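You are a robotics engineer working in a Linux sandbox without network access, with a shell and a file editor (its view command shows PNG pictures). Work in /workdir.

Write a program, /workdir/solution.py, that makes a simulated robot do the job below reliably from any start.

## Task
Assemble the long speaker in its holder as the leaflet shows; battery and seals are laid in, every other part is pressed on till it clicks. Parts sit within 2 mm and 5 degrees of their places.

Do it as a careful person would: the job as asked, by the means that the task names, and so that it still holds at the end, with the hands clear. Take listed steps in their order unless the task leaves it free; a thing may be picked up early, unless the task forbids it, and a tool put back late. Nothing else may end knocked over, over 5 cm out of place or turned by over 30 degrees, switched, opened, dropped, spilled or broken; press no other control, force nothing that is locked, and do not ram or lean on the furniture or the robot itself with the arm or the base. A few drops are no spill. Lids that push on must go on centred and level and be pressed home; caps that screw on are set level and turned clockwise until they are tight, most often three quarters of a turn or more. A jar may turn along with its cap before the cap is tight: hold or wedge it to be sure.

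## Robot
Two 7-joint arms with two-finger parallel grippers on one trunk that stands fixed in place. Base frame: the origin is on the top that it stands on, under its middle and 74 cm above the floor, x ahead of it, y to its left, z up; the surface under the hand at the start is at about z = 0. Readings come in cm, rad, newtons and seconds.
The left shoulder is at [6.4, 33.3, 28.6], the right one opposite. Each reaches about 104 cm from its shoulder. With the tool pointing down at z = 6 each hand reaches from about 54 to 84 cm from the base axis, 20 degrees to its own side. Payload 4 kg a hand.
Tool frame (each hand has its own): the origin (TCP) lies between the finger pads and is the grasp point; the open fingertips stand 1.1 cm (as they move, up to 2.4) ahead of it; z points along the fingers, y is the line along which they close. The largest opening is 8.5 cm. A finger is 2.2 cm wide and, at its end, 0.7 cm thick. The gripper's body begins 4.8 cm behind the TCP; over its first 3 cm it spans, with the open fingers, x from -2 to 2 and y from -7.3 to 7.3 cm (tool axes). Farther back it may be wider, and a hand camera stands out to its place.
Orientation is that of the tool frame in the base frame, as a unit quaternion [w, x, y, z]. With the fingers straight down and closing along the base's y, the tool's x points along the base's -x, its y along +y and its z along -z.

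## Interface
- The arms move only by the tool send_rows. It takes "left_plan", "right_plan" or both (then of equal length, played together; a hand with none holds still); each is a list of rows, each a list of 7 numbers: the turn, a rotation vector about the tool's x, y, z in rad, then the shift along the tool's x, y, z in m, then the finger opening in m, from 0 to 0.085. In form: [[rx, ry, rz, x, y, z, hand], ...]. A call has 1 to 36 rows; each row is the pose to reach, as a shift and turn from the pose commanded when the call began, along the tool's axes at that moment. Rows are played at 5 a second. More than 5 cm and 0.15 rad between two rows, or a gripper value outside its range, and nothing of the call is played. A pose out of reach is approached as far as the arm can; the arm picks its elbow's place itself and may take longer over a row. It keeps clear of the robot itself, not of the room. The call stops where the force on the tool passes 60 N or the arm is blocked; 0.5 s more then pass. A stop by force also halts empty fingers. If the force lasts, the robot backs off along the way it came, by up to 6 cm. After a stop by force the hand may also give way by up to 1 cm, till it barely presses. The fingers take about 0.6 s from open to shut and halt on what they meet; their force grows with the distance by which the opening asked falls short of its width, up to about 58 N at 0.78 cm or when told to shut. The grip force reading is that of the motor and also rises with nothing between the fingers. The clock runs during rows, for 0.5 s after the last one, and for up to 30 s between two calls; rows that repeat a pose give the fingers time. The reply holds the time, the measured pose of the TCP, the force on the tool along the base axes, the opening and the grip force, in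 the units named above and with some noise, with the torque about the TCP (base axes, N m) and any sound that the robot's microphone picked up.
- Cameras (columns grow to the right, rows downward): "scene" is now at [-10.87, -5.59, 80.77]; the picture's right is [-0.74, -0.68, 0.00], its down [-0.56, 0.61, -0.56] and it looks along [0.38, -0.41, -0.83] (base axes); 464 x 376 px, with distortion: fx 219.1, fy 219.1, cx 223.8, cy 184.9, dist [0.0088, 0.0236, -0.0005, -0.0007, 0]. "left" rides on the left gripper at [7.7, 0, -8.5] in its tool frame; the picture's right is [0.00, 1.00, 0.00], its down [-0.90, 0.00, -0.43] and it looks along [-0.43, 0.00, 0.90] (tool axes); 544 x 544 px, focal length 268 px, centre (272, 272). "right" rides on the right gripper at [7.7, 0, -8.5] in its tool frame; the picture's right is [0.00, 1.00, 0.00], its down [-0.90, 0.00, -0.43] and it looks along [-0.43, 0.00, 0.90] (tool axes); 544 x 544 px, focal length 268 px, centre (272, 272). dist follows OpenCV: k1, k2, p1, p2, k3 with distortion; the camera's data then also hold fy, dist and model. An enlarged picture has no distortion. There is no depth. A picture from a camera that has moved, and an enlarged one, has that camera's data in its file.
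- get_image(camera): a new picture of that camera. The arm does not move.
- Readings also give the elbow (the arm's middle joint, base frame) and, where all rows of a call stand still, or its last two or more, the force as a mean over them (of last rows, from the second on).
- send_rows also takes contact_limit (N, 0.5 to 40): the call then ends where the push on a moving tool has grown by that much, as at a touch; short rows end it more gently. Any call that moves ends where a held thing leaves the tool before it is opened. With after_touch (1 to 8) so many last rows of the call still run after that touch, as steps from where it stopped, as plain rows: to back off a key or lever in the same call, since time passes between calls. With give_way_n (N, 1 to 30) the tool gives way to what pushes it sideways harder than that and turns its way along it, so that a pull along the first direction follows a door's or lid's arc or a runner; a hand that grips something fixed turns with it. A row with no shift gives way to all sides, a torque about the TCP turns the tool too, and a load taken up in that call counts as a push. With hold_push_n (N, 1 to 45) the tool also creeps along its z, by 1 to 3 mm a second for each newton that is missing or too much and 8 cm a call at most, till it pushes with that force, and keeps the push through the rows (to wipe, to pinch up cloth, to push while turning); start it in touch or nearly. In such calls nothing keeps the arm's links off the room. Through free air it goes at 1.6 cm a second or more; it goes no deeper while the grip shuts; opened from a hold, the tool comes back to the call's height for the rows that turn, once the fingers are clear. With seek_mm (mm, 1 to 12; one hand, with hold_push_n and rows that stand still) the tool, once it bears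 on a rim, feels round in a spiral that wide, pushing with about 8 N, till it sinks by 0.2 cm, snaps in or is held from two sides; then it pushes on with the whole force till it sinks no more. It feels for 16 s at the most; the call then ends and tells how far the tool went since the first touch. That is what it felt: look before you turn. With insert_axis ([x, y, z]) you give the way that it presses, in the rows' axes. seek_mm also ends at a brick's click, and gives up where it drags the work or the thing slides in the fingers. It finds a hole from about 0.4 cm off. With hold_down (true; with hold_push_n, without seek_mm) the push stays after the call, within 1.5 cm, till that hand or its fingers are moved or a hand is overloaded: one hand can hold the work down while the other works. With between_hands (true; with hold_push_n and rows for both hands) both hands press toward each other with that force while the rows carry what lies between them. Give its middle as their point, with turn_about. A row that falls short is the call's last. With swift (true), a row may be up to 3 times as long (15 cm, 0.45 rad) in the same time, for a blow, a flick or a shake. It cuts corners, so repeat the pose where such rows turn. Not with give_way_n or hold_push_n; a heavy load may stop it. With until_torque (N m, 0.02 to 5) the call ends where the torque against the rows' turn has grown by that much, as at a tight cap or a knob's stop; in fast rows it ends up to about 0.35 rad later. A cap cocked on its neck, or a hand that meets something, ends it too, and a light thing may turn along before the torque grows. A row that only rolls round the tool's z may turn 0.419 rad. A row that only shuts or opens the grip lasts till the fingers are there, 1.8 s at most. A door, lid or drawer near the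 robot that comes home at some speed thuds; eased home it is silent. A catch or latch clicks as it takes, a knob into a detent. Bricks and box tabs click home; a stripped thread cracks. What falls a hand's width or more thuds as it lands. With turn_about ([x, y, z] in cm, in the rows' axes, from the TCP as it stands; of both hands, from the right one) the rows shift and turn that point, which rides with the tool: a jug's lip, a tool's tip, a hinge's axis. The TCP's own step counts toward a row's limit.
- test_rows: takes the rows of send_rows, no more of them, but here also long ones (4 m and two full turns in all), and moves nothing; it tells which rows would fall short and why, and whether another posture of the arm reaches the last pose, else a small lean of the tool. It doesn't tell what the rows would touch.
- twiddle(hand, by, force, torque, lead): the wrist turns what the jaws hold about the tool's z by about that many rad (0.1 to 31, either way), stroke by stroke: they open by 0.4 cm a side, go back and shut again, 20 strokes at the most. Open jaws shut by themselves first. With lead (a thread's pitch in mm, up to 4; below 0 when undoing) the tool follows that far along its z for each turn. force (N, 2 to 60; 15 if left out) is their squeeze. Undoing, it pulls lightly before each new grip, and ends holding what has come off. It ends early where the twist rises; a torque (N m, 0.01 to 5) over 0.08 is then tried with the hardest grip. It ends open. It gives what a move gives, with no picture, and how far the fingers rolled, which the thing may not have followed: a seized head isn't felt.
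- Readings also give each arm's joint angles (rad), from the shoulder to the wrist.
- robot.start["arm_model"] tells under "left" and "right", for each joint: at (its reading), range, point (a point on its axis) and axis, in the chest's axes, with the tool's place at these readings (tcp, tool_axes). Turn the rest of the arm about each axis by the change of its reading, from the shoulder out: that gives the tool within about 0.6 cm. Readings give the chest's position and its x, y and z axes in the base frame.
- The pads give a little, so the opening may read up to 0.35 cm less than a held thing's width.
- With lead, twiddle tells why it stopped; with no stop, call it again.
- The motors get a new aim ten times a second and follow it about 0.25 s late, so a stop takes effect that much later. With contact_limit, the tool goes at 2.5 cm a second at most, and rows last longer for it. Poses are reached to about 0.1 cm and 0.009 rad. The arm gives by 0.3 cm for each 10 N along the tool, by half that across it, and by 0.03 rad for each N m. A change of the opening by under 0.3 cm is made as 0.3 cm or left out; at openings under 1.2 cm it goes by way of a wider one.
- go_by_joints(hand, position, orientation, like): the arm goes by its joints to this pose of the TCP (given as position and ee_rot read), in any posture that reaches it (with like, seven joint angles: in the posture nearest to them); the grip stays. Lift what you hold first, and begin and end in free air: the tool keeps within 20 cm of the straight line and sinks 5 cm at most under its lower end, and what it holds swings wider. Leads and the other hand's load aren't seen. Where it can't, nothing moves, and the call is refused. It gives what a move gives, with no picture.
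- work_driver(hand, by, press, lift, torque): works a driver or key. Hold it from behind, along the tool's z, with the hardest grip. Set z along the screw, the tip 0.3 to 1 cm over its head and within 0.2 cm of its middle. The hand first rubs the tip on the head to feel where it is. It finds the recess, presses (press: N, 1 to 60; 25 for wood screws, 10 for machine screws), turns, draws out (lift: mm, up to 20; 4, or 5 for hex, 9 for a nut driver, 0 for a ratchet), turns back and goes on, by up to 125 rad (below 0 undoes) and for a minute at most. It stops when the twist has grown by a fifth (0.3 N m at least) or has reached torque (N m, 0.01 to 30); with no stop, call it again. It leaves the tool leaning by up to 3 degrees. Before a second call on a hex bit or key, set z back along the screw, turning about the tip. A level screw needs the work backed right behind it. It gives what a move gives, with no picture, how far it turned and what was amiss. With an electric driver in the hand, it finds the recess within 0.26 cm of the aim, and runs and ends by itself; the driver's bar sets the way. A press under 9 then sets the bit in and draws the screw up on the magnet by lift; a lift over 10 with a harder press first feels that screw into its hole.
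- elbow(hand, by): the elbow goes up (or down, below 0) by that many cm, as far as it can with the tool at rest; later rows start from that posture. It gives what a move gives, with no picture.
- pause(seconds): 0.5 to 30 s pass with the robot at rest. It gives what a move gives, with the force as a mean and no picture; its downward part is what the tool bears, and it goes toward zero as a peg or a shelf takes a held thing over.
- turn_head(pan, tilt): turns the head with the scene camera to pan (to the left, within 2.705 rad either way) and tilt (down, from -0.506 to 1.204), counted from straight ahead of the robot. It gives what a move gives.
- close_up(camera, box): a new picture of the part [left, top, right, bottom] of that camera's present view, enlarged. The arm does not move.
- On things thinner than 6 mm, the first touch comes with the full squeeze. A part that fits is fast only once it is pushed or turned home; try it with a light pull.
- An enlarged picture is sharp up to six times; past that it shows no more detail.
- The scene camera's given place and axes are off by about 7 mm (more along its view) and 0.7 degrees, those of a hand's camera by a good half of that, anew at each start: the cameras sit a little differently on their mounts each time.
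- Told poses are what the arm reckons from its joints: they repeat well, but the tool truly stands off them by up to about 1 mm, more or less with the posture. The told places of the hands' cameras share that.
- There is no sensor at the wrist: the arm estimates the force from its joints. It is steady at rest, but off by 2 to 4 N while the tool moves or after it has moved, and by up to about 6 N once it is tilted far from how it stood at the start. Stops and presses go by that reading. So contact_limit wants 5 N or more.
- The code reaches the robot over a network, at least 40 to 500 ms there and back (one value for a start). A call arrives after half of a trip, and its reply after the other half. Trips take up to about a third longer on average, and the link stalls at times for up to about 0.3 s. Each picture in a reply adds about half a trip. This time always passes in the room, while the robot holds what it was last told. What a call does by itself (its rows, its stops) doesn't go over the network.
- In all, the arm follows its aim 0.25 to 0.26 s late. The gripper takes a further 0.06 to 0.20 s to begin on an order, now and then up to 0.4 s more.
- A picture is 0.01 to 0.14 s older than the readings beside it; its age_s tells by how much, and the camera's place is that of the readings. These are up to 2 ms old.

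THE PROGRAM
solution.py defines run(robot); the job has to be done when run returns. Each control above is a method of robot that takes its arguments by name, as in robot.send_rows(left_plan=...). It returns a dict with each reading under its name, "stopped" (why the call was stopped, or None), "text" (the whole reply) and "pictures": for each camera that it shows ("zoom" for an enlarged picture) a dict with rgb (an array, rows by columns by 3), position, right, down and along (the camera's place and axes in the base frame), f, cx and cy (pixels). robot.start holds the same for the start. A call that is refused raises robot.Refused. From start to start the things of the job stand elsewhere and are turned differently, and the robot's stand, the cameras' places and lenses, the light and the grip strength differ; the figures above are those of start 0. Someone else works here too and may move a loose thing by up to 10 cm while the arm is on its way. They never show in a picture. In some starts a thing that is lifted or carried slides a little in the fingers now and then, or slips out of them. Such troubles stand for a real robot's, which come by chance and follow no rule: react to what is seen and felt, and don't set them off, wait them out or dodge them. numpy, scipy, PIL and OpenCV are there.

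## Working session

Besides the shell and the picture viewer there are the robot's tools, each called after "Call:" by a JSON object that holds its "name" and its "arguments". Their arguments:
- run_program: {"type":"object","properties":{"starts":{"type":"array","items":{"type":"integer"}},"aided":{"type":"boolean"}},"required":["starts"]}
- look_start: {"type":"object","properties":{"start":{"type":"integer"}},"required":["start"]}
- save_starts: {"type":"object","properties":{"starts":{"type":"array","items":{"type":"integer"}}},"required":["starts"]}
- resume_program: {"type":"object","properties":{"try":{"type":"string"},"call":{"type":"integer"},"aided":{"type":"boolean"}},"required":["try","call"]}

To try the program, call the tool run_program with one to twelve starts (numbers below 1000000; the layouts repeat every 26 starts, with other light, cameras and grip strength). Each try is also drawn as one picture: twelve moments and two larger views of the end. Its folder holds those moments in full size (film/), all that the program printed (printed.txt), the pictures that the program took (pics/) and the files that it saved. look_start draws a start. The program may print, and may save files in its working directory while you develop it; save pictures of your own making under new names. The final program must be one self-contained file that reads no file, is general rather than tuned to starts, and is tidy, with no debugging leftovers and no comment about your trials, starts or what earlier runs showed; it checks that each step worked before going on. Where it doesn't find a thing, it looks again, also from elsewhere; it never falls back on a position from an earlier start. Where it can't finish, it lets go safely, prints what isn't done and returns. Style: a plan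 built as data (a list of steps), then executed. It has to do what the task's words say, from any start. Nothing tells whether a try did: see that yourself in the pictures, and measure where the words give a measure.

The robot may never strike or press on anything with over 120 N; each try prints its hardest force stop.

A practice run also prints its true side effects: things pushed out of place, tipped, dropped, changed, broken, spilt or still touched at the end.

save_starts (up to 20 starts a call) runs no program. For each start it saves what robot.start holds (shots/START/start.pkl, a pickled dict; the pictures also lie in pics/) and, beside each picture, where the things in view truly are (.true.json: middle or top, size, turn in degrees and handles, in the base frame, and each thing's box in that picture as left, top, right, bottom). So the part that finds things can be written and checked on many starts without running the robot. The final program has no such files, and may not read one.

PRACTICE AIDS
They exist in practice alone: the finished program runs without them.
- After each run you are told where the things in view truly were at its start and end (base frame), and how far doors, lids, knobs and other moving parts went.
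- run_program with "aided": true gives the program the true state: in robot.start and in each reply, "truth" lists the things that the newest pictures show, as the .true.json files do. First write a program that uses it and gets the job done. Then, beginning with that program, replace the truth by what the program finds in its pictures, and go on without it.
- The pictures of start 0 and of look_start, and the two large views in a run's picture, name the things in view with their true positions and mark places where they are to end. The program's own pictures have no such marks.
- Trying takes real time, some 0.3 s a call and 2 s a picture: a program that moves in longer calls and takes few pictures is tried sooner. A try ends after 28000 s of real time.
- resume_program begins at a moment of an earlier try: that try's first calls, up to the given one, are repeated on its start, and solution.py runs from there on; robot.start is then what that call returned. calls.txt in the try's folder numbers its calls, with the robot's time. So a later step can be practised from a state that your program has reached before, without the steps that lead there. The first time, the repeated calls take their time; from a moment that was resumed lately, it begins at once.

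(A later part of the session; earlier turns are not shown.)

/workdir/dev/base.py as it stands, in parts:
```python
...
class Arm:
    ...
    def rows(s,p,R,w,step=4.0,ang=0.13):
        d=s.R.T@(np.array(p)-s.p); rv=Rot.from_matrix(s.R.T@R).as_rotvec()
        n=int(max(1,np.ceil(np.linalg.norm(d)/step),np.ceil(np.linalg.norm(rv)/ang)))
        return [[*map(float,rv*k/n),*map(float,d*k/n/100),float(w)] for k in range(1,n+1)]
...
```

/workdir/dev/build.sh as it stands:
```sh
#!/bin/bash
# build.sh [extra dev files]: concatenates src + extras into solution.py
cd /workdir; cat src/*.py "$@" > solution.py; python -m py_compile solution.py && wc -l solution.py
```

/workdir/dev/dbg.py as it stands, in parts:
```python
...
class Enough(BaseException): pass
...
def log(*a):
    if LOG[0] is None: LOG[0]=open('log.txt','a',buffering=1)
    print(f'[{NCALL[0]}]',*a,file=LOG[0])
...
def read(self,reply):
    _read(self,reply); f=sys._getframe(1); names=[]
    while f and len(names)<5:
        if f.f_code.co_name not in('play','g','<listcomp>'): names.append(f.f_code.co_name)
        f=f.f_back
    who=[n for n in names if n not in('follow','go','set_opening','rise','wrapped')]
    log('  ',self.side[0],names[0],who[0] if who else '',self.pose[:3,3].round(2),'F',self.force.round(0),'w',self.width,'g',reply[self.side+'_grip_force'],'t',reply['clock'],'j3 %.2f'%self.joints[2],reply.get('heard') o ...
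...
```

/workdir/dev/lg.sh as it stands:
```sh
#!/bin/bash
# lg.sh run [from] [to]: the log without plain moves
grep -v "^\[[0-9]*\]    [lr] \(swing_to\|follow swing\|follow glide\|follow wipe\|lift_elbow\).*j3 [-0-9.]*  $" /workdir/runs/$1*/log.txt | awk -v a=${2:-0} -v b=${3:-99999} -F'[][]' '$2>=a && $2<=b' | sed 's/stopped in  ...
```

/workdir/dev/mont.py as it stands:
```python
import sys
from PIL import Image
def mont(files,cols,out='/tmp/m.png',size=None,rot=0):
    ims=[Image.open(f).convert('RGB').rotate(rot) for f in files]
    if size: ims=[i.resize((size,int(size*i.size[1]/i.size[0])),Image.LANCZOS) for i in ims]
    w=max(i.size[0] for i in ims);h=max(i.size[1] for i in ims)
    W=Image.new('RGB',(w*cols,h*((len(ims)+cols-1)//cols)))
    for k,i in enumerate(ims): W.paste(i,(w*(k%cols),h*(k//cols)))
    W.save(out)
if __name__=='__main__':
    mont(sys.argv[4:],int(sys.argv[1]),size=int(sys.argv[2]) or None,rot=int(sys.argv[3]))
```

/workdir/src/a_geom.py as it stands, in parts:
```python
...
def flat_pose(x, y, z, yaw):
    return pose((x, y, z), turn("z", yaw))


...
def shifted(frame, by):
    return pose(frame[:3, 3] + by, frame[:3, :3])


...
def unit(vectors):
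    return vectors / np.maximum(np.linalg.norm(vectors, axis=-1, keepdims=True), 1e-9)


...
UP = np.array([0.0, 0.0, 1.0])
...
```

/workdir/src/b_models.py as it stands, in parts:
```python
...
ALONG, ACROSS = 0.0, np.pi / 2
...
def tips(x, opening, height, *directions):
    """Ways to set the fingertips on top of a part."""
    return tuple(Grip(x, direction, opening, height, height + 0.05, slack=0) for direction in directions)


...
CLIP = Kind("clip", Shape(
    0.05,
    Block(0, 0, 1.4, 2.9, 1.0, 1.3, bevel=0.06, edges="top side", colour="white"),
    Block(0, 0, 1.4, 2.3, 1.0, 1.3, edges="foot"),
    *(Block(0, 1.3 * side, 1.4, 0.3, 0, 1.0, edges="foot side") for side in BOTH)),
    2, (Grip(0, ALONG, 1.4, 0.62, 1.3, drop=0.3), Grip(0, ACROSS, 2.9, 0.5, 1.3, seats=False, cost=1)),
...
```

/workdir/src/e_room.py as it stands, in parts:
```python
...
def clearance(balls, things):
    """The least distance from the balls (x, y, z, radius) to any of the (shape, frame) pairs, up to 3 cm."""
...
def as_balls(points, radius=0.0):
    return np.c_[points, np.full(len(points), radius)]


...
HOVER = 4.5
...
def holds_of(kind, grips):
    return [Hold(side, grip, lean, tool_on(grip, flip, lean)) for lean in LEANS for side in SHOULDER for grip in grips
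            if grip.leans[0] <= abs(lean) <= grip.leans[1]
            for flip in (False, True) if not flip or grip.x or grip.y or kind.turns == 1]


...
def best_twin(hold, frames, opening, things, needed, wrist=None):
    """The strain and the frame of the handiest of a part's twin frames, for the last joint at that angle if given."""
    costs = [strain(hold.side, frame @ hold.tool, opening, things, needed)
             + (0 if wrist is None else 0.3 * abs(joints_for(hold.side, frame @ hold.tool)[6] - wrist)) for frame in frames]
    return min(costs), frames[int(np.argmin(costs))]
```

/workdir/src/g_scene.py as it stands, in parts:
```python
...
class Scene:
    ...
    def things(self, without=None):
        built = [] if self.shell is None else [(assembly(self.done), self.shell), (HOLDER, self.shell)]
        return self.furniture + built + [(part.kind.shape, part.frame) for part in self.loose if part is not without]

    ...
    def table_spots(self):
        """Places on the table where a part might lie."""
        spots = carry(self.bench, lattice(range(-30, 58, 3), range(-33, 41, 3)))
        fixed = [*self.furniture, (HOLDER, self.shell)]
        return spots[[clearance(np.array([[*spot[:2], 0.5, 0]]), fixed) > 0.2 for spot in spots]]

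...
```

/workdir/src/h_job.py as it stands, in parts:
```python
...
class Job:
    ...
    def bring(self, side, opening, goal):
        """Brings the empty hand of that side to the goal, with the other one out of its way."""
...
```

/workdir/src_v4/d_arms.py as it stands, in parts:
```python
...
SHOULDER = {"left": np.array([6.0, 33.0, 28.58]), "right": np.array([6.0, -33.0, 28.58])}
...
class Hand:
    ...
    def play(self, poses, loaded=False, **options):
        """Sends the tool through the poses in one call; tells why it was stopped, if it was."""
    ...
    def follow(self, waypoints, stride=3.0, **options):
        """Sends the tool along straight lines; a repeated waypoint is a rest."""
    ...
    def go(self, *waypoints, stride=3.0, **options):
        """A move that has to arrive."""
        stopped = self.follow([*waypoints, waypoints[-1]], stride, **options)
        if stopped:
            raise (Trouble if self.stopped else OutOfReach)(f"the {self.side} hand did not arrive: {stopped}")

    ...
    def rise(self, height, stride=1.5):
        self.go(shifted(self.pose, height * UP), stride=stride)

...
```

Call:
{"name": "run_program", "arguments": {"starts": [70,71,72,73,74,50,51,101]}}

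```text
start 70: the program ran to its end; ended at 1504 s after 649 calls; force stops 0; side effects: none; picture: runs/055_start70/film.png
truly, at the start (base frame, cm): battery pack middle [16.2, -19.1, 0.8], turned -67.0 degrees; orange seal middle [17.5, -35.3, 0.2], turned -40.0 degrees; orange seal middle [27.7, -58.0, 0.2], turned -48.0 degrees; white battery clip middle [23.2, -23.7, 0.7], turned -118.0 degrees; circuit board middle [43.1, -27.6, 2.2], turned -151.0 degrees; red wireless module middle [43.6, -19.3, 0.5], turned 55.0 degrees; black baffle middle [48.2, -45.7, 0.9], turned 92.0 degrees; bar driver middle [32.8, -23.7, 1.3], turned 177.0 degrees; bar driver middle [15.0, -66.2, 1.3], turned 102.0 degrees; silver bass disc middle [41.5, -38.4, 0.8], turned -79.0 degrees; ribbed volume knob middle [48.2, -66.9, 0.8], turned 160.0 degrees; long grille middle [38.8, -56.1, 0.8], turned -88.0 degrees; header card middle [36.5, -8.8, 7.4], turned -180.0 degrees; long divider middle [36.5, -5.6, 2.1], turned -180.0 degrees; price card middle [30.0, -2.4, 2.4], turned -180.0 degrees; short divider middle [43.6, 0.8, 2.1], turned -180.0 degrees
truly, at the end (base frame, cm): battery pack middle [29.0, -34.9, 2.0], turned -90.0 degrees; white battery clip middle [29.0, -36.4, 2.6], turned -90.0 degrees; circuit board middle [29.0, -44.8, 4.0], turned -90.0 degrees; red wireless module middle [29.0, -42.1, 2.5], turned 90.0 degrees; black baffle middle [29.0, -40.0, 5.1], turned -90.0 degrees; bar driver middle [29.0, -42.8, 5.2], turned -105.0 degrees; silver bass disc middle [29.0, -38.1, 5.6], turned -87.0 degrees; ribbed volume knob middle [30.1, -47.6, 6.2], turned 157.0 degrees; orange power button middle [27.5, -47.6, 6.0], turned -126.0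 degrees; long grille middle [29.0, -38.1, 6.1], turned -89.0 degrees; long grey shell middle [29.0, -40.0, 2.8], turned -90.0 degrees
first driver: it is not between the fingers
bass disc: it is not between the fingers
grille: it is not between the fingers
The speaker is assembled.
real 1540 calls 649

start 71: the program ran to its end; ended at 1800 s after 735 calls; force stops 0; side effects: none; picture: runs/055_start71/film.png
truly, at the start (base frame, cm): battery pack middle [0.4, -11.6, 0.8], turned 147.0 degrees; orange seal middle [38.2, -41.7, 0.2], turned -158.0 degrees; orange seal middle [8.3, -21.9, 0.2], turned 59.0 degrees; white battery clip middle [26.8, 1.6, 0.7], turned -142.0 degrees; circuit board middle [12.3, -4.1, 2.2], turned 177.0 degrees; red wireless module middle [9.4, -13.1, 0.5], turned -137.0 degrees; black baffle middle [33.0, -16.4, 0.9], turned 64.0 degrees; bar driver middle [37.1, -59.8, 1.3], turned 55.0 degrees; bar driver middle [15.6, -38.8, 1.3], turned 166.0 degrees; silver bass disc middle [23.3, -43.7, 0.8], turned -9.0 degrees; orange power button middle [38.3, -47.2, 0.6], turned 61.0 degrees; long grille middle [30.8, -37.5, 0.8], turned -90.0 degrees; leaflet middle [52.9, -20.0, 13.3], turned -90.0 degrees; header card middle [26.5, 11.2, 7.4], turned -180.0 degrees; long divider middle [26.5, 14.4, 2.1], turned -180.0 degrees; short divider middle [33.6, 20.8, 2.1], turned -180.0 degrees
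truly, at the end (base frame, cm): orange seal middle [19.0, -22.8, 5.5], turned -158.0 degrees; white battery clip middle [19.0, -16.4, 2.6], turned -90.0 degrees; black baffle middle [19.0, -20.0, 5.1], turned -90.0 degrees; ribbed volume knob middle [20.1, -27.6, 6.2], turned 12.0 degrees; orange power button middle [17.5, -27.6, 6.0], turned -81.0 degrees; long grille middle [19.0, -18.1, 6.1], turned -90.0 degrees; small yellow speaker middle [34.5, 51.0, 3.4], turned -95.0 degrees; blue display tray middle [20.2, 37.0, 2.1], turned -90.0 degrees
baffle: it is not between the fingers
second seal: it is not between the fingers
bass disc: it is not between the fingers
button: it has slid in the fingers
The speaker is assembled.
real 1773 calls 735

start 72: the program ran to its end; ended at 1449 s after 626 calls; force stops 0; side effects: none; picture: runs/055_start72/film.png
truly, at the start (base frame, cm): battery pack middle [25.7, -20.7, 0.8], turned 84.0 degrees; orange seal middle [17.7, -77.9, 0.2], turned -83.0 degrees; orange seal middle [17.0, -52.0, 0.2], turned 117.0 degrees; white battery clip middle [26.3, -29.1, 0.7], turned 48.0 degrees; circuit board middle [15.5, -21.9, 2.2], turned -137.0 degrees; red wireless module middle [32.8, -18.3, 0.5], turned 175.0 degrees; black baffle middle [39.7, -26.3, 0.9], turned 165.0 degrees; bar driver middle [43.5, -67.7, 1.3], turned -101.0 degrees; bar driver middle [43.2, -35.2, 1.3], turned 180.0 degrees; silver bass disc middle [21.2, -66.0, 0.8], turned 175.0 degrees; ribbed volume knob middle [31.9, -61.5, 0.8], turned 68.0 degrees; orange power button middle [56.1, -63.8, 0.6], turned -123.0 degrees; long grille middle [45.5, -51.6, 0.8], turned -91.0 degrees; header card middle [36.5, -13.8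, 7.4], turned -180.0 degrees; long grey shell middle [29.0, -45.0, 2.8], turned -90.0 degrees; short divider middle [43.6, -4.2, 2.1], turned -180.0 degrees
truly, at the end (base frame, cm): battery pack middle [29.0, -40.0, 2.0], turned 90.0 degrees; white battery clip middle [29.0, -41.4, 2.6], turned 90.0 degrees; red wireless module middle [29.0, -47.1, 2.5], turned 90.0 degrees; black baffle middle [29.0, -45.0, 5.1], turned -90.0 degrees; bar driver middle [29.0, -47.8, 5.2], turned 165.0 degrees; ribbed volume knob middle [30.1, -52.6, 6.2], turned 63.0 degrees; orange power button middle [27.5, -52.6, 6.0], turned -143.0 degrees; long grille middle [29.0, -43.1, 6.1], turned -90.0 degrees; long grey shell middle [29.0, -45.0, 2.8], turned -90.0 degrees
board: it is no longer where it was
first seal: it is no longer where it was
The speaker is assembled.
real 1516 calls 626

start 73: the program ran to its end; ended at 1125 s after 559 calls; force stops 0; side effects: none; picture: runs/055_start73/film.png
truly, at the start (base frame, cm): battery pack middle [18.9, 30.6, 0.8], turned 143.0 degrees; orange seal middle [21.9, -9.6, 0.2], turned -11.0 degrees; orange seal middle [12.2, -14.3, 0.2], turned 107.0 degrees; white battery clip middle [36.9, 0.8, 0.7], turned 82.0 degrees; circuit board middle [28.8, 31.4, 2.2], turned -53.0 degrees; red wireless module middle [8.7, 26.3, 0.5], turned 16.0 degrees; black baffle middle [28.4, 14.9, 0.9], turned -87.0 degrees; bar driver middle [6.5, 13.4, 1.3], turned 98.0 degrees; bar driver middle [39.9, -30.9, 1.3], turned 178.0 degrees; silver bass disc middle [41.1, -20.8, 0.8], turned 168.0 degrees; ribbed volume knob middle [27.9, -2.7, 0.8], turned 129.0 degrees; long grille middle [21.2, -26.5, 0.8],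 turned -14.0 degrees; leaflet middle [50.4, 15.4, 13.3], turned -88.0 degrees; header card middle [26.5, 41.2, 7.4], turned -180.0 degrees; short divider middle [33.6, 50.8, 2.1], turned -180.0 degrees; long divider middle [26.5, 44.4, 2.1], turned -180.0 degrees
truly, at the end (base frame, cm): white battery clip middle [19.0, 13.6, 2.6], turned 91.0 degrees; circuit board middle [19.0, 5.2, 4.0], turned -90.0 degrees; black baffle middle [19.0, 10.0, 5.1], turned -90.0 degrees; ribbed volume knob middle [20.1, 2.4, 6.2], turned 130.0 degrees; orange power button middle [17.5, 2.4, 6.0], turned 71.0 degrees; long grille middle [19.0, 11.9, 6.1], turned -90.0 degrees; short divider middle [19.4, 50.8, 2.1], turned -180.0 degrees; header card middle [26.5, 41.2, 7.4], turned -180.0 degrees; blue display tray middle [20.2, 67.0, 2.1], turned -90.0 degrees; long divider middle [26.5, 44.4, 2.1], turned -180.0 degrees; small red speaker middle [34.5, 60.0, 3.4], turned -86.0 degrees; short divider middle [33.6, 50.8, 2.1], turned -180.0 degrees; small blue speaker middle [34.5, 70.5, 3.4], turned -87.0 degrees
The speaker is assembled.
real 1187 calls 559

start 74: the program ran to its end; ended at 1776 s after 767 calls; force stops 1, the hardest at 60 N; side effects: none; picture: runs/055_start74/film.png
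truly, at the start (base frame, cm): battery pack middle [25.5, -18.5, 0.8], turned -25.0 degrees; orange seal middle [16.3, -44.2, 0.2], turned 47.0 degrees; orange seal middle [25.7, -58.2, 0.2], turned 106.0 degrees; white battery clip middle [44.1, -24.3, 0.7], turned 118.0 degrees; circuit board middle [38.1, -12.8, 2.2], turned 168.0 degrees; red wireless module middle [42.0, -42.0, 0.5], turned 92.0 degrees; black baffle middle [35.0, -29.0, 0.9], turned -96.0 degrees; bar driver middle [23.4, -73.1, 1.3], turned 86.0 degrees; bar driver middle [16.3, -36.5, 1.3], turned -120.0 degrees; silver bass disc middle [11.2, -57.0, 0.8], turned -17.0 degrees; ribbed volume knob middle [41.3, -70.6, 0.8], turned -55.0 degrees; orange power button middle [33.5, -70.6, 0.6], turned -3.0 degrees; long grille middle [36.1, -49.3, 0.8], turned -85.0 degrees; header card middle [31.5, -3.8, 7.4], turned -180.0 degrees; short divider middle [38.6, 5.8, 2.1], turned -180.0 degrees; long divider middle [31.5, -0.6, 2.1], turned -180.0 degrees
truly, at the end (base frame, cm): battery pack middle [24.0, -30.0, 2.0], turned -90.0 degrees; white battery clip middle [24.0, -31.4, 2.6], turned -90.0 degrees; circuit board middle [24.0, -39.8, 4.0], turned -90.0 degrees; red wireless module middle [24.0, -37.1, 2.5], turned -90.0 degrees; black baffle middle [24.0, -35.0, 5.1], turned -90.0 degrees; ribbed volume knob middle [25.1, -42.6, 6.2], turned 124.0 degrees; orange power button middle [22.5, -42.6, 6.0], turned -33.0 degrees; long grille middle [24.0, -33.1, 6.1], turned -90.0 degrees; long grey shell middle [24.0, -35.0, 2.8], turned -90.0 degrees
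battery clip: it does not click
battery clip: it is not between the fingers
battery clip: it is not between the fingers
The speaker is assembled.
real 1692 calls 767

start 50: the program ran to its end; ended at 2127 s after 910 calls; force stops 0; side effects: none; picture: runs/055_start50/film.png
truly, at the start (base frame, cm): battery pack middle [1.5, -50.0, 0.8], turned 97.0 degrees; orange seal middle [12.1, -79.6, 0.2], turned -66.0 degrees; orange seal middle [37.7, -84.9, 0.2], turned 18.0 degrees; white battery clip middle [7.4, -21.5, 0.7], turned -173.0 degrees; circuit board middle [36.1, -27.0, 2.2], turned -17.0 degrees; red wireless module middle [14.2, -34.5, 0.5], turned -107.0 degrees; black baffle middle [29.4, -42.2, 0.9], turned -89.0 degrees; bar driver middle [40.6, -77.1, 1.3], turned 175.0 degrees; bar driver middle [11.4, -64.6, 1.3], turned 132.0 degrees; silver bass disc middle [39.5, -60.8, 0.8], turned 95.0 degrees; ribbed volume knob middle [46.2, -80.1, 0.8], turned -113.0 degrees; orange power button middle [12.9, -73.7, 0.6], turned -96.0 degrees; long grille middle [31.6, -70.7, 0.8], turned -80.0 degrees; header card middle [26.5, -18.8, 7.4], turned -180.0 degrees; small red speaker middle [34.5, 0.0, 3.4], turned -86.0 degrees; short divider middle [33.6, -9.2, 2.1], turned -180.0 degrees
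truly, at the end (base frame, cm): circuit board middle [19.0, -54.8, 4.0], turned -90.0 degrees; red wireless module middle [19.0, -52.1, 2.5], turned 90.0 degrees; black baffle middle [19.0, -50.0, 5.1], turned -90.0 degrees; bar driver middle [19.0, -43.4, 5.2], turned 130.0 degrees; ribbed volume knob middle [20.1, -57.6, 6.2], turned -132.0 degrees; orange power button middle [17.5, -57.6, 6.0], turned -80.0 degrees; long grille middle [19.0, -48.1, 6.1], turned 90.0 degrees; long grey shell middle [19.0, -50.0, 2.8], turned -90.0 degrees
module: it is not between the fingers
module: it had to be drawn aside
module: the left hand did not arrive: it fell short
module: it had to be drawn aside
module: it is not between the fingers
baffle: it is not between the fingers
baffle: it is not between the fingers
second seal: it is not between the fingers
The speaker is assembled.
real 2290 calls 910

start 51: the program ran to its end; ended at 2028 s after 841 calls; force stops 0; side effects: none; picture: runs/055_start51/film.png
truly, at the start (base frame, cm): battery pack middle [21.9, -19.3, 0.8], turned 97.0 degrees; orange seal middle [27.0, -59.9, 0.2], turned 151.0 degrees; orange seal middle [16.8, -37.4, 0.2], turned -64.0 degrees; white battery clip middle [18.9, -27.3, 0.7], turned -104.0 degrees; circuit board middle [38.9, -19.0, 2.2], turned 60.0 degrees; red wireless module middle [16.7, -11.7, 0.5], turned 156.0 degrees; black baffle middle [43.6, -38.6, 0.9], turned -118.0 degrees; bar driver middle [47.5, -59.4, 1.3], turned 2.0 degrees; bar driver middle [7.0, -56.4, 1.3], turned 152.0 degrees; silver bass disc middle [37.6, -69.0, 0.8], turned -7.0 degrees; ribbed volume knob middle [31.8, -83.2, 0.8], turned -112.0 degrees; orange power button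 middle [21.4, -48.2, 0.6], turned -138.0 degrees; long grille middle [40.8, -57.5, 0.8], turned -90.0 degrees; header card middle [36.5, -8.8, 7.4], turned -180.0 degrees; short divider middle [43.6, 0.8, 2.1], turned -180.0 degrees; long divider middle [36.5, -5.6, 2.1], turned -180.0 degrees
truly, at the end (base frame, cm): circuit board middle [29.0, -44.8, 4.0], turned -90.0 degrees; black baffle middle [29.0, -40.0, 5.1], turned -90.0 degrees; bar driver middle [29.0, -33.4, 5.2], turned 49.0 degrees; ribbed volume knob middle [30.1, -47.6, 6.2], turned 16.0 degrees; orange power button middle [27.5, -47.6, 6.0], turned -123.0 degrees; long grille middle [29.0, -38.1, 6.1], turned 90.0 degrees; long grey shell middle [29.0, -40.0, 2.8], turned -90.0 degrees
second driver: it is not to be found
second driver: it is no longer where it was
knob: it is no longer where it was
The speaker is assembled.
real 2093 calls 841

start 101: the program ran to its end; ended at 1683 s after 750 calls; force stops 0; side effects: none; picture: runs/055_start101/film.png
truly, at the start (base frame, cm): battery pack middle [17.4, -26.4, 0.8], turned 97.0 degrees; orange seal middle [31.6, -57.0, 0.2], turned -167.0 degrees; orange seal middle [12.1, -49.9, 0.2], turned -135.0 degrees; white battery clip middle [16.1, -58.2, 0.7], turned 179.0 degrees; circuit board middle [27.1, -24.8, 2.2], turned -5.0 degrees; black baffle middle [36.0, -37.1, 0.9], turned -91.0 degrees; bar driver middle [16.0, -68.5, 1.3], turned 122.0 degrees; bar driver middle [29.0, -68.3, 1.3], turned -39.0 degrees; silver bass disc middle [4.7, -56.1, 0.8], turned 47.0 degrees; ribbed volume knob middle [9.3, -64.2, 0.8], turned 60.0 degrees; orange power button middle [42.9, -43.4, 0.6], turned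 161.0 degrees; long grille middle [39.7, -56.6, 0.8], turned -84.0 degrees; header card middle [31.5, -8.8, 7.4], turned -180.0 degrees; short divider middle [38.6, 0.8, 2.1], turned -180.0 degrees; long divider middle [31.5, -5.6, 2.1], turned -180.0 degrees; price card middle [25.0, -2.4, 2.4], turned -180.0 degrees
truly, at the end (base frame, cm): battery pack middle [24.0, -35.0, 2.0], turned 90.0 degrees; circuit board middle [24.0, -44.8, 4.0], turned -89.0 degrees; black baffle middle [24.0, -40.0, 5.1], turned -90.0 degrees; bar driver middle [24.0, -33.4, 5.2], turned 142.0 degrees; ribbed volume knob middle [25.1, -47.5, 6.2], turned 104.0 degrees; orange power button middle [22.5, -47.6, 6.0], turned 117.0 degrees; long grille middle [24.0, -38.1, 6.1], turned 90.0 degrees; long grey shell middle [24.0, -40.0, 2.8], turned -90.0 degrees
battery clip: it does not click
second seal: it is not between the fingers
The speaker is assembled.
real 1645 calls 750
```

```bash
cd /workdir; python dev/ev.py runs/055_* | cut -c1-420; grep -n "60 N\|force on the tool passed\|blocked" runs/055_start74/log.txt | head -5 | cut -c1-220
```

```text
== 055_start101
battery clip:  !it does not click D038 d040(m.81 e9.0 t0/0) d042(m.81 e9.0 t0/0) lay 
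second seal:  !lost D076 d078(m.13 e9.0 t28/0) d080(m.11 e9.0 t22/0) R i084(m.77 e9.0 t0/0) i086(m.79 e9.0 t0/0) 
== 055_start50
module:  !lost D046 d048(m.00 e9.0 t119/0) d050(m.00 e9.0 t98/0) R i054(m.66 e9.0 t0/0) DRAG !it had to be drawn asi D056 d058(m.00 e9.0 t165/0) d060(m.00 e9.0 t160/0) R i064(m.72 e9.0 t0/0) i066(m.73 e9.0 t0/0) !the left hand did not  D068 d070(m.00 e9.0 t112/0) d072(m.00 e9.0 t95/0) R i076(m.67 e9.0 t0/0) DRAG !it had to be drawn asi D078 d080(m.00 e9.0 t169/0) d082(m.00 e9.0 t150/0) R i086(m.72 e9.0 t0/0) i088(m.7
baffle:  !lost D125 d127(m.00 e9.0 t90/0) d129(m.52 e9.0 t180/0) lay R i136(m.66 e9.0 t0/0) i138(m.68 e9.0 t0/0) !lost D141 R i145(m.69 e9.0 t0/0) i147(m.72 e9.0 t0/0) 
second seal:  !lost D162 d164(m.71 e9.0 t43/0) d166(m.74 e9.0 t43/0) lay R i171(m.80 e9.0 t0/0) i173(m.85 e9.0 t0/0) 
== 055_start51
second driver:  !it is not to be found D087 R R i109(m.75 e9.0 t0/0) R R i134(m.49 e9.0 t151/0) lay lay lay lay lay lay lay !it is no longer where  D147 R R R i179(m.71 e9.0 t0/0) i181(m.73 e9.0 t0/0) 
knob:  !it is no longer where  D198 d200(m.00 e9.0 t80/0) d202(m.00 e9.0 t81/0) R i206(m.59 e9.0 t59/0) i208(m.66 e9.0 t180/0) i210(m.80 e9.0 t0/0) i212(m.68 e9.0 t0/0) 
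== 055_start70
first driver:  !lost D071 R i075(m.49 e9.0 t55/0) i077(m.48 e9.0 t55/0) i085(m.62 e9.0 t59/0) lay 
bass disc:  !lost D099 R i103(m.69 e9.0 t0/0) i105(m.66 e9.0 t0/0) 
grille:  !lost D123 R i127(m.77 e9.0 t0/0) i129(m.82 e9.0 t0/0)
== 055_start71
baffle:  !lost D048 R i052(m.69 e9.0 t0/0) i054(m.65 e9.0 t0/0) 
second seal:  lay !lost D071 R i075(m.84 e9.0 t0/0) i077(m.84 e9.0 t0/0) 
bass disc:  !lost D097 d099(m.68 e9.0 t34/0) d101(m.68 e9.0 t34/0) lay 
button:  lay !it has slid in the fin lay D113 d115(m.00 e9.0 t81/0) d117(m.00 e9.0 t165/0) R i121(m.73 e9.0 t0/0) i123(m.76 e9.0 t0/0) 
== 055_start72
board:  !it is no longer where  D044 R i048(m.73 e9.0 t0/0) i050(m.75 e9.0 t0/0) 
first seal:  !it is no longer where  D068 d070(m.00 e9.0 t90/0) d072(m.00 e9.0 t74/0) R i076(m.81 e9.0 t0/0) i078(m.82 e9.0 t0/0) 
== 055_start73

== 055_start74
battery clip:  !it does not click D037 d039(m.56 e9.0 t0/0) d041(m.58 e9.0 t19/0) !lost D044 d046(m.53 e9.0 t0/0) d048(m.54 e9.0 t0/0) !lost D051 d053(m.34 e9.0 t180/0) d055(m.71 e9.0 t0/0) lay 
172:[130]    l press press [ 24.08 -32.25   5.69] F [1. 0. 2.] w 0.0 g 35.4 t 276.7 j3 0.01  stopped in row 2 (left hand): the arm was blocked
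327:[252]    l press press [ 24.05 -31.63   5.67] F [-0.  1.  3.] w 0.0 g 33.8 t 605.5 j3 -0.02 snap stopped in row 2 (left hand): the force on the tool passed its limit at 60 N (the readings are from after the 
```

```bash
cd /workdir && W=150 dev/lg.sh 055_start74 100 165 | grep -v "follow travel\|swing" | head -90
```

```text
[100] FIT sight_held match 0.72 [-0.012 -0.025 0.007 -0.009 -0.001 0.011]
[100] FIND 033_sight_held_clip match 0.78 [-0.017 -0.131 -0.105 -0.031 -0.001 0.006] at [ 44.31 -24.29 -0.1 ] 118
[101] l follow fetch [ 44.22 -24.36 4.54] F [ 1. -0. 1.] w 1.41 g 20.9 t 219.6 j3 -0.04 
[105] FIT sight_held match 0.71 [ 0.023 -0.03 0.031 0.037 -0.003 -0.003]
[105] FIND 034_sight_held_clip match 0.72 [ 0.025 -0.021 0.042 0.039 -0.004 -0.002] at [ 24.01 -31.49 6.11] -90
[106] FIND 035_sight_shell_shell match 0.71 [-0.015 -0.085 -0.02 -0. 0. -0.001] at [ 23.94 -35.1 -0.02] -90
[106] LOWER [ 24.08 -31.5 5.25]
[107] l follow lower [ 24.12 -31.51 9.24] F [ 0. -1. 1.] w 1.41 g 20.3 t 232.0 j3 0.47 
[108] l follow lower [ 24.05 -31.51 7.47] F [0. 1. 0.] w 1.41 g 19.7 t 233.5 j3 0.47 
[109] l follow lower [ 24.14 -31.55 5.9 ] F [2. 0. 1.] w 1.41 g 20.5 t 237.1 j3 0.46 TOUCH
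[110] l lower lower [ 24.07 -31.48 5.96] F [1. 2. 5.] w 1.41 g 20.4 t 239.1 j3 0.46 
[111] l lower lower [ 24.02 -31.44 5.95] F [1. 3. 4.] w 1.41 g 20.3 t 241.1 j3 0.46 
[112] l lower lower [ 24.2 -31.48 5.89] F [0. 3. 4.] w 1.41 g 20.9 t 243.1 j3 0.46 
[113] l lower lower [ 23.95 -31.47 5.94] F [0. 1. 5.] w 1.41 g 20.7 t 245.1 j3 0.46 
[114] l lower lower [ 24.22 -31.5 5.89] F [-1. 1. 5.] w 1.41 g 20.4 t 247.1 j3 0.45 
[115] l lower lower [ 23.88 -31.43 5.94] F [ 0. -1. 5.] w 1.41 g 20.9 t 249.2 j3 0.45 
[116] l lower lower [ 24.31 -31.53 5.88] F [-0. 3. 5.] w 1.41 g 21.0 t 251.2 j3 0.45 
[117] l lower lower [ 24.06 -31.46 5.63] F [ 0. 1. -1.] w 1.41 g 20.1 t 253.2 j3 0.45 
[118] l follow lower [ 24.11 -31.48 5.37] F [2. 0. 1.] w 1.41 g 20.5 t 255.2 j3 0.45 TOUCH
[119] l set_opening let_go [ 24.02 -31.4 5.34] F [1. 1. 1.] w 1.88 g 0.1 t 256.7 j3 0.45 
[120] l follow let_go [ 24.01 -31.44 9.42] F [-1. -0. 0.] w 1.88 g 0.0 t 259.3 j3 0.45 
[124] l follow press_home [ 23.95 -31.54 6.78] F [-0. -0. 2.] w 0.0 g 35.2 t 266.9 j3 0.01 
[125] l follow press_home [ 23.96 -31.55 5.81] F [0. 0. 1.] w 0.0 g 33.8 t 270.0 j3 0.01 TOUCH
[126] l press press [ 23.98 -31.59 5.8 ] F [-0. 2. 6.] w 0.0 g 33.6 t 271.3 j3 0.01 
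[127] l press press [ 23.99 -31.64 5.75] F [-2. 8. 20.] w 0.0 g 34.0 t 272.5 j3 0.01 
[128] l press press [ 23.98 -31.7 5.69] F [-2. 11. 32.] w 0.0 g 33.9 t 273.7 j3 0.01 
[129] l press press [ 24.01 -32.08 5.61] F [-1. 5. 41.] w 0.0 g 33.6 t 274.9 j3 0.01 
[130] l press press [ 24.08 -32.25 5.69] F [1. 0. 2.] w 0.0 g 35.4 t 276.7 j3 0.01 the arm was blocked
[131] l press press [ 23.95 -31.46 5.69] F [0. 2. 3.] w 0.0 g 34.9 t 277.9 j3 0.01 
[132] l follow press_home [ 23.95 -31.53 6.67] F [1. 1. 0.] w 0.0 g 35.1 t 279.1 j3 0.01 
[133] l follow press_home [ 23.96 -31.51 10.14] F [ 1. -0. -0.] w 0.0 g 35.3 t 280.7 j3 0.01 
[135] l follow press_home [ 23.93 -31.51 6.76] F [2. 0. 1.] w 0.0 g 35.1 t 285.3 j3 0.01 
[136] l follow press_home [ 23.96 -31.53 5.69] F [1. 1. 0.] w 0.0 g 34.2 t 288.4 j3 0.01 TOUCH
[137] l press press [ 24.01 -31.62 5.66] F [0. 1. 6.] w 0.0 g 33.7 t 289.7 j3 0.01 
[138] l press press [ 24.04 -31.74 5.64] F [-0. 4. 18.] w 0.0 g 33.9 t 290.9 j3 0.01 
[139] l press press [ 24.05 -31.87 5.65] F [-2. 7. 31.] w 0.0 g 34.3 t 292.1 j3 0.01 
[140] l press press [ 24.06 -31.9 5.63] F [-3. 13. 45.] w 0.0 g 34.0 t 293.4 j3 0.01 
[141] l press press [ 24.06 -31.92 5.63] F [-4. 15. 51.] w 0.0 g 33.9 t 294.6 j3 0.01 
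[142] l press press [ 23.97 -31.45 5.74] F [0. 0. 3.] w 0.0 g 34.9 t 295.9 j3 0.01 
[143] l follow press_home [ 24.01 -31.45 6.72] F [2. 1. 0.] w 0.0 g 34.9 t 297.3 j3 0.01 
[144] l follow press_home [ 24.01 -31.44 10.23] F [1. 2. 1.] w 0.0 g 35.1 t 298.9 j3 0.02 
[146] l follow press_home [ 23.95 -31.47 6.79] F [0. 2. 2.] w 0.0 g 35.5 t 303.5 j3 0.02 
[147] l follow press_home [ 23.97 -31.56 5.61] F [2. 2. 6.] w 0.0 g 34.5 t 306.3 j3 0.02 
[148] l press press [ 23.99 -31.63 5.61] F [1. 3. 8.] w 0.0 g 35.5 t 307.5 j3 0.02 
[149] l press press [ 24.01 -31.74 5.51] F [-0. 6. 18.] w 0.0 g 35.5 t 308.7 j3 0.02 
[150] l press press [ 24. -31.82 5.37] F [-0. 7. 29.] w 0.0 g 35.2 t 309.9 j3 0.02 
[151] l press press [ 24.04 -31.88 5.27] F [-2. 12. 40.] w 0.0 g 35.1 t 311.1 j3 0.01 
[152] l press press [ 24.04 -31.89 5.26] F [-2. 15. 53.] w 0.0 g 34.3 t 312.3 j3 0.01 
[153] l press press [ 23.92 -31.58 5.28] F [ 0. -1. 1.] w 0.0 g 35.0 t 313.5 j3 0.01 
[154] l follow press_home [ 23.86 -31.61 6.32] F [ 1. 1. -1.] w 0.0 g 35.3 t 314.7 j3 0.01 
[155] l follow press_home [ 23.87 -31.62 9.87] F [-1. 1. 1.] w 0.0 g 35.0 t 316.3 j3 0.02 
[155] TROUBLE it does not click
[155] RECOVER 
[156] l set_opening free_hand [ 23.87 -31.61 9.83] F [-1. 1. 1.] w 0.21 g 0.1 t 318.0 j3 0.02 
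[157] l follow free_hand [ 23.88 -31.63 14.34] F [ 0. 1. -0.] w 0.21 g 0.0 t 320.6 j3 0.02 
```

```bash
cd /workdir && ls runs/055_start74 | sed -n '60,100p' | grep jpg | tr '\n' ' '; python dev/mont.py 3 500 0 runs/055_start74/03[345]_sight*.jpg runs/055_start74/039_id*.jpg runs/055_start74/046_id*.jpg runs/055_start101/040_id*.jpg
```

```text
031_align_shell.jpg 032_inspect_clip.jpg 033_sight_held_clip.jpg 034_sight_held_clip.jpg 035_sight_shell_shell.jpg 036_align_shell.jpg 037_changes.jpg 038_recognise_clip.jpg 039_identify_clip.jpg 040_recognise_clip.jpg 041_identify_clip.jpg 042_align_shell.jpg 043_align_shell.jpg 044_changes.jpg 045_recognise_clip.jpg 046_identify_clip.jpg 047_recognise_clip.jpg 048_identify_clip.jpg 049_align_shell.jpg 
```

View /tmp/m.png

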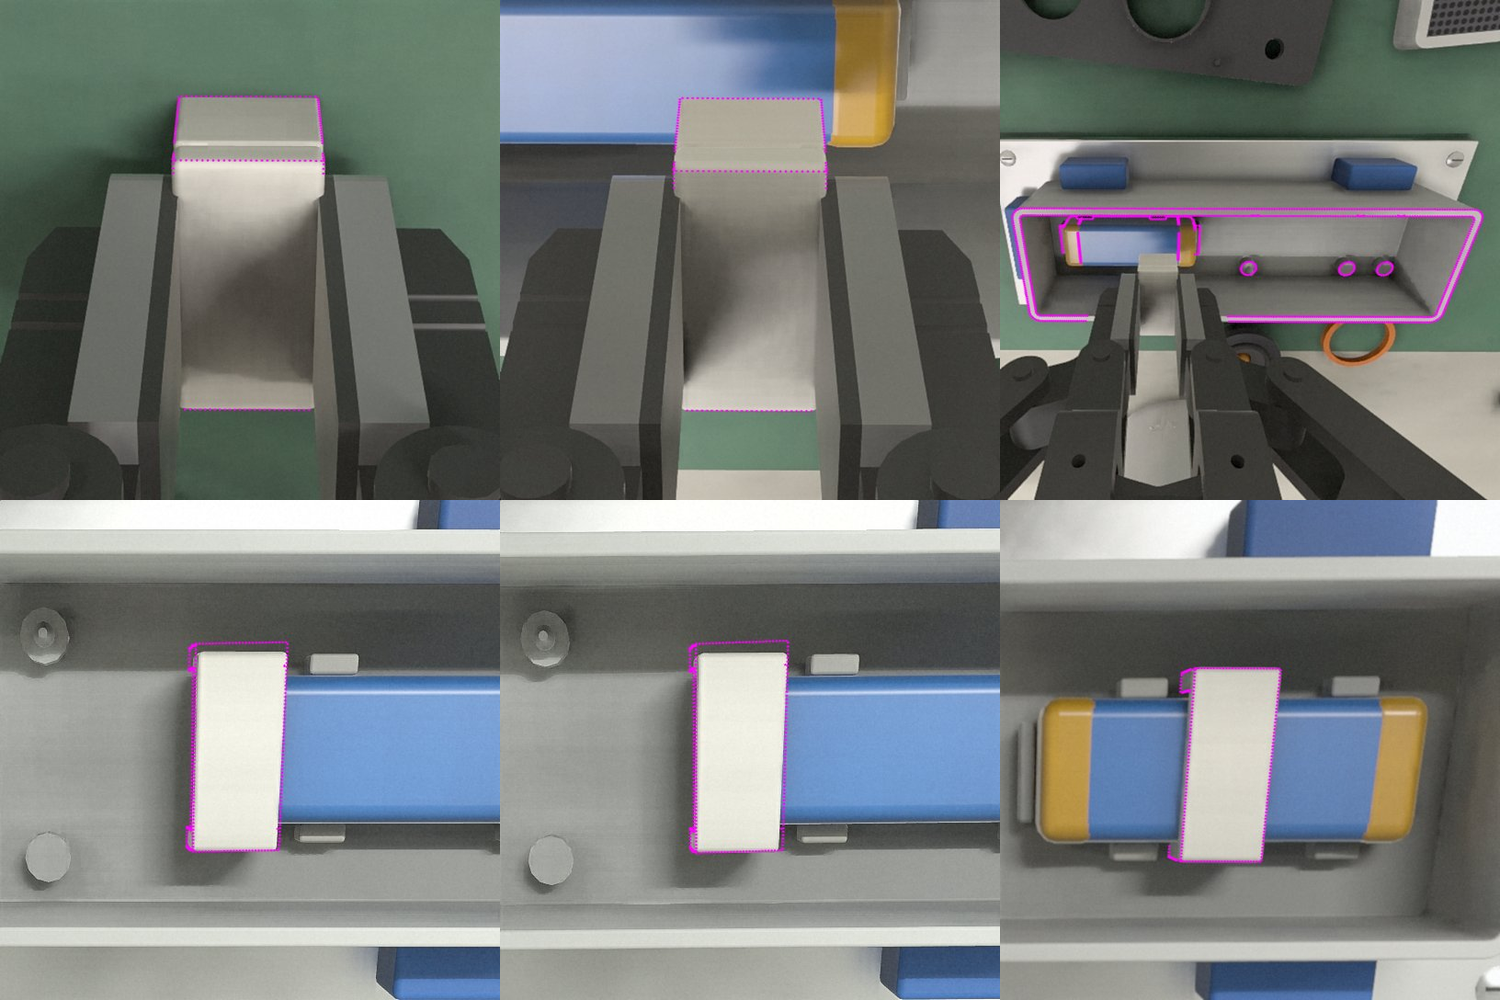

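```bash
cd /workdir && sed -n 136,143p runs/055_start74/calls.txt | cut -c1-300; python - <<'E'
import glob,re
import numpy as np
# lateral behaviour in all presses
for f in sorted(glob.glob('runs/055*/log.txt')):
    L=open(f).read().split('\n'); name=''; seq=[]
    for l in L+['']:
        if 'PERFORM' in l: name=l.split('PERFORM')[1].split('real')[0].strip()
        m=re.search(r'\[(\d+)\]\s+([lr]) press press \[(.*?)\] F \[(.*?)\]',l)
        if m: seq.append((m[1],m[2],np.array(m[3].split(),float),np.array(m[4].split(),float),'snap' in l))
        elif seq:
            k=int(np.argmax([s[3][2] for s in seq]))
            if seq[k][3][2]>17 and name in('battery clip','module','button','knob'): print(f[14:17],seq[0][0],name[-6:],seq[0][1],'F',seq[k][3],'moved',(seq[k][2]-seq[0][2]).round(2),'z',seq[0][2][2],'snap' if any(s[4] for s in seq) else '-')
            seq=[]
E
```

```text
136 288.4 s send_rows
137 289.7 s send_rows
138 290.9 s send_rows
139 292.1 s send_rows
140 293.4 s send_rows
141 294.6 s send_rows
142 295.9 s send_rows
143 297.3 s send_rows
101 120 y clip l F [-2.  2. 36.] moved [ 0.06 -0.76 -0.51] z 5.92 -
101 131 y clip l F [-3. 17. 42.] moved [-0.02 -0.06  0.01] z 5.4 -
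101 142 y clip l F [-6. 17. 44.] moved [-0.01 -0.09 -0.02] z 5.41 -
101 210 y clip l F [-4. 11. 33.] moved [-0.01 -0.16 -0.16] z 5.86 snap
101 311 module r F [-3. -1. 36.] moved [-0.05  0.03 -0.16] z 5.58 snap
101 655 button r F [-3.  1. 19.] moved [ 0.01  0.01 -0.13] z 9.06 snap
101 692 knob r F [-5.  2. 32.] moved [ 0.   -0.02 -0.15] z 9.43 snap
50/ 141 y clip r F [ 2.  2. 38.] moved [ 0.04 -0.01 -0.18] z 5.89 snap
50/ 827 button r F [-4.  4. 24.] moved [-0.01  0.   -0.16] z 9.01 snap
50/ 865 knob r F [-0.  3. 21.] moved [-0.02 -0.01 -0.14] z 9.36 snap
51/ 166 y clip r F [-2.  1. 34.] moved [-0.03  0.03 -0.14] z 5.72 snap
51/ 243 module r F [-3.  0. 21.] moved [ 0.01  0.03 -0.13] z 5.41 snap
51/ 729 button r F [-1.  2. 21.] moved [-0.02  0.   -0.13] z 8.96 snap
51/ 796 knob r F [-3.  4. 38.] moved [ 0.   -0.01 -0.13] z 9.32 snap
70/ 114 y clip l F [-3. 13. 32.] moved [ 0.03 -0.1  -0.19] z 5.88 snap
70/ 192 module r F [-1. -0. 24.] moved [ 0.04 -0.04 -0.11] z 5.43 snap
70/ 545 button r F [-4.  2. 24.] moved [-0.03  0.01 -0.13] z 8.96 snap
70/ 581 knob r F [-2.  2. 34.] moved [-0.01  0.01 -0.15] z 9.37 snap
71/ 102 y clip l F [-3.  8. 34.] moved [-0.03 -0.01 -0.15] z 5.68 snap
71/ 621 button l F [-3.  6. 29.] moved [ 0.   -0.14 -0.15] z 9.04 snap
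71/ 690 knob l F [-0.  5. 20.] moved [ 0.03 -0.05 -0.13] z 9.49 snap
72/ 117 y clip r F [-1.  2. 32.] moved [ 0.02 -0.02 -0.13] z 5.66 snap
72/ 251 module r F [-3.  2. 18.] moved [ 0.    0.   -0.11] z 5.36 snap
72/ 547 button r F [-2.  1. 22.] moved [-0.01 -0.01 -0.13] z 8.93 snap
72/ 583 knob r F [-1.  4. 33.] moved [ 0.04  0.03 -0.13] z 9.34 snap
73/ 104 y clip r F [ -2. -11.  48.] moved [-0.01  0.01 -0.16] z 5.64 snap
73/ 210 module r F [-1. -3. 22.] moved [-0.01 -0.05 -0.14] z 5.42 snap
73/ 489 button l F [-1.  4. 21.] moved [-0.03 -0.02 -0.13] z 9.02 snap
74/ 126 y clip l F [-1.  5. 41.] moved [ 0.03 -0.49 -0.19] z 5.8 -
74/ 137 y clip l F [-4. 15. 51.] moved [ 0.05 -0.3  -0.03] z 5.66 -
74/ 148 y clip l F [-2. 15. 53.] moved [ 0.05 -0.26 -0.35] z 5.61 -
74/ 250 y clip l F [-2.  5. 21.] moved [ 0.01 -0.07 -0.06] z 5.78 snap
74/ 326 module r F [ 2.  0. 18.] moved [-0.03 -0.01 -0.01] z 4.84 -
74/ 336 module r F [ 0.  2. 24.] moved [-0.01  0.05 -0.14] z 5.63 snap
74/ 662 button r F [-4.  2. 48.] moved [ 0.01  0.03 -0.18] z 9.08 snap
74/ 700 knob r F [-2.  1. 35.] moved [ 0.02 -0.04 -0.15] z 9.45 snap
```

```bash
cd /workdir && cat > dev/give.py <<'E'

# practice only: how the arm gives
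def survey_then_press(job,kinds,fallen=None):
    _survey(job,kinds,fallen); scene=job.scene; things=scene.things(); rows=[]; rng=np.random.default_rng(1)
    spots=[s for s in scene.table_spots() if clearance(as_balls([s]),things)>2.9]
    spots.sort(key=lambda s:np.linalg.norm(s-scene.shell[:3,3]))
    for side in SHOULDER:
        n=0
        for s in spots[:120:4]:
            frames=[flat_pose(*s,k*np.pi/4) for k in range(8)]
            holds=[h for h in holds_of(CLIP,tips(0,0,0,ALONG)) if h.side==side]
            ok=[(h,best_twin(h,frames,0,things,.5)) for h in holds]; ok=[o for o in ok if o[1][0]<2]
            if not ok: continue
            h,(c,f)=ok[0] if n%2==0 else ok[rng.integers(len(ok))]; tool=f@h.tool
            hand=job.bring(side,0.,shifted(tool,HOVER*UP)); hand.go(shifted(tool,1.2*UP),stride=1); hand.follow([shifted(tool,-.3*UP)],.15,contact_limit=6)
            start=hand.pose; out=unit((start[:3,3]-SHOULDER[side])*(1,1,0)); t=np.cross(UP,out)
            for lead in (.3*UP,-.2*UP,-.5*UP,-.8*UP,-.8*UP-.2*out,-.8*UP-.45*out,-.8*UP-.2*out+.25*t,-.8*UP-.2*out-.25*t,-1.2*UP-.45*out,-.5*UP-.2*out,.3*UP):
                hand.play([shifted(start,lead)]*2,loaded=True)
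                rows.append(dict(side=side,n=n,goal=shifted(start,lead),pose=hand.pose,F=hand.force,joints=hand.joints,lean=h.lean))
            hand.rise(HOVER); n+=1; pickle.dump(rows,open('give.pkl','wb'))
            if n>=5: break
    raise Enough('done')
_survey=Job.survey; Job.survey=survey_then_press
E
dev/build.sh dev/dbg.py dev/give.py
```

```text
2501 solution.py
```

Call:
{"name": "run_program", "arguments": {"starts": [1036,1035], "aided": true}}

```text
start 1036: the program ran to its end; ended at 372 s after 218 calls; force stops 0; side effects: none; picture: runs/056_start1036/film.png
truly, at the start (base frame, cm): battery pack middle [25.5, -18.5, 0.8], turned -25.0 degrees; orange seal middle [16.3, -44.2, 0.2], turned 47.0 degrees; orange seal middle [25.7, -58.2, 0.2], turned 106.0 degrees; white battery clip middle [44.1, -24.3, 0.7], turned 118.0 degrees; circuit board middle [38.1, -12.8, 2.2], turned 168.0 degrees; red wireless module middle [42.0, -42.0, 0.5], turned 92.0 degrees; black baffle middle [35.0, -29.0, 0.9], turned -96.0 degrees; bar driver middle [23.4, -73.1, 1.3], turned 86.0 degrees; bar driver middle [16.3, -36.5, 1.3], turned -120.0 degrees; silver bass disc middle [11.2, -57.0, 0.8], turned -17.0 degrees; ribbed volume knob middle [41.3, -70.6, 0.8], turned -55.0 degrees; orange power button middle [33.5, -70.6, 0.6], turned -3.0 degrees; long grille middle [36.1, -49.3, 0.8], turned -85.0 degrees; leaflet middle [57.9, 22.0, 13.3], turned -90.0 degrees; header card middle [31.5, -3.8, 7.4], turned -180.0 degrees; short divider middle [38.6, 5.8, 2.1], turned -180.0 degrees
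truly, at the end (base frame, cm): battery pack middle [25.5, -18.5, 0.8], turned -25.0 degrees; orange seal middle [9.7, -40.7, 0.2], turned 45.0 degrees; orange seal middle [25.7, -58.2, 0.2], turned 106.0 degrees; white battery clip middle [44.1, -24.3, 0.7], turned 118.0 degrees; circuit board middle [38.1, -12.8, 2.2], turned 168.0 degrees; black baffle middle [35.0, -29.0, 0.9], turned -96.0 degrees; bar driver middle [16.3, -36.5, 1.3], turned -120.0 degrees; silver bass disc middle [11.2, -57.0, 0.8], turned -17.0 degrees; long grille middle [36.1, -49.3, 0.8], turned -85.0 degrees; long grey shell middle [24.0, -35.0, 2.8], turned -90.0 degrees
done
real 326 calls 218

start 1035: the program ran to its end; ended at 409 s after 223 calls; force stops 0; side effects: none; picture: runs/056_start1035/film.png
truly, at the start (base frame, cm): battery pack middle [18.8, 30.6, 0.8], turned 143.0 degrees; orange seal middle [21.9, -9.6, 0.2], turned -11.0 degrees; orange seal middle [12.2, -14.3, 0.2], turned 107.0 degrees; white battery clip middle [36.9, 0.8, 0.7], turned 82.0 degrees; circuit board middle [28.8, 31.4, 2.2], turned -52.0 degrees; black baffle middle [28.4, 14.9, 0.9], turned -87.0 degrees; bar driver middle [6.5, 13.4, 1.3], turned 98.0 degrees; bar driver middle [39.9, -30.9, 1.3], turned 178.0 degrees; silver bass disc middle [41.1, -20.8, 0.8], turned 168.0 degrees; ribbed volume knob middle [27.9, -2.6, 0.8], turned 130.0 degrees; long grille middle [21.2, -26.5, 0.8], turned -14.0 degrees; leaflet middle [50.4, 15.4, 13.3], turned -88.0 degrees; header card middle [26.5, 41.2, 7.4], turned -180.0 degrees; long divider middle [26.5, 44.4, 2.1], turned -180.0 degrees; short divider middle [33.6, 50.8, 2.1], turned -180.0 degrees; long grey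 shell middle [19.0, 10.0, 2.8], turned -90.0 degrees
truly, at the end (base frame, cm): battery pack middle [18.8, 30.6, 0.8], turned 143.0 degrees; orange seal middle [21.9, -9.6, 0.2], turned -11.0 degrees; orange seal middle [12.2, -14.3, 0.2], turned 107.0 degrees; white battery clip middle [36.9, 0.8, 0.7], turned 82.0 degrees; circuit board middle [28.8, 31.4, 2.2], turned -52.0 degrees; black baffle middle [28.4, 14.9, 0.9], turned -87.0 degrees; bar driver middle [6.5, 13.4, 1.3], turned 98.0 degrees; bar driver middle [39.9, -30.9, 1.3], turned 178.0 degrees; silver bass disc middle [41.1, -20.8, 0.8], turned 168.0 degrees; ribbed volume knob middle [27.9, -2.6, 0.8], turned 130.0 degrees; orange power button middle [12.5, -5.8, 0.6], turned 56.0 degrees; long grille middle [21.2, -26.5, 0.8], turned -14.0 degrees; leaflet middle [50.4, 15.4, 13.3], turned -88.0 degrees; long grey shell middle [19.0, 10.0, 2.8], turned -90.0 degrees; header card middle [26.5, 41.2, 7.4], turned -180.0 degrees; long divider middle [26.5, 44.4, 2.1], turned -180.0 degrees
done
real 359 calls 223
```

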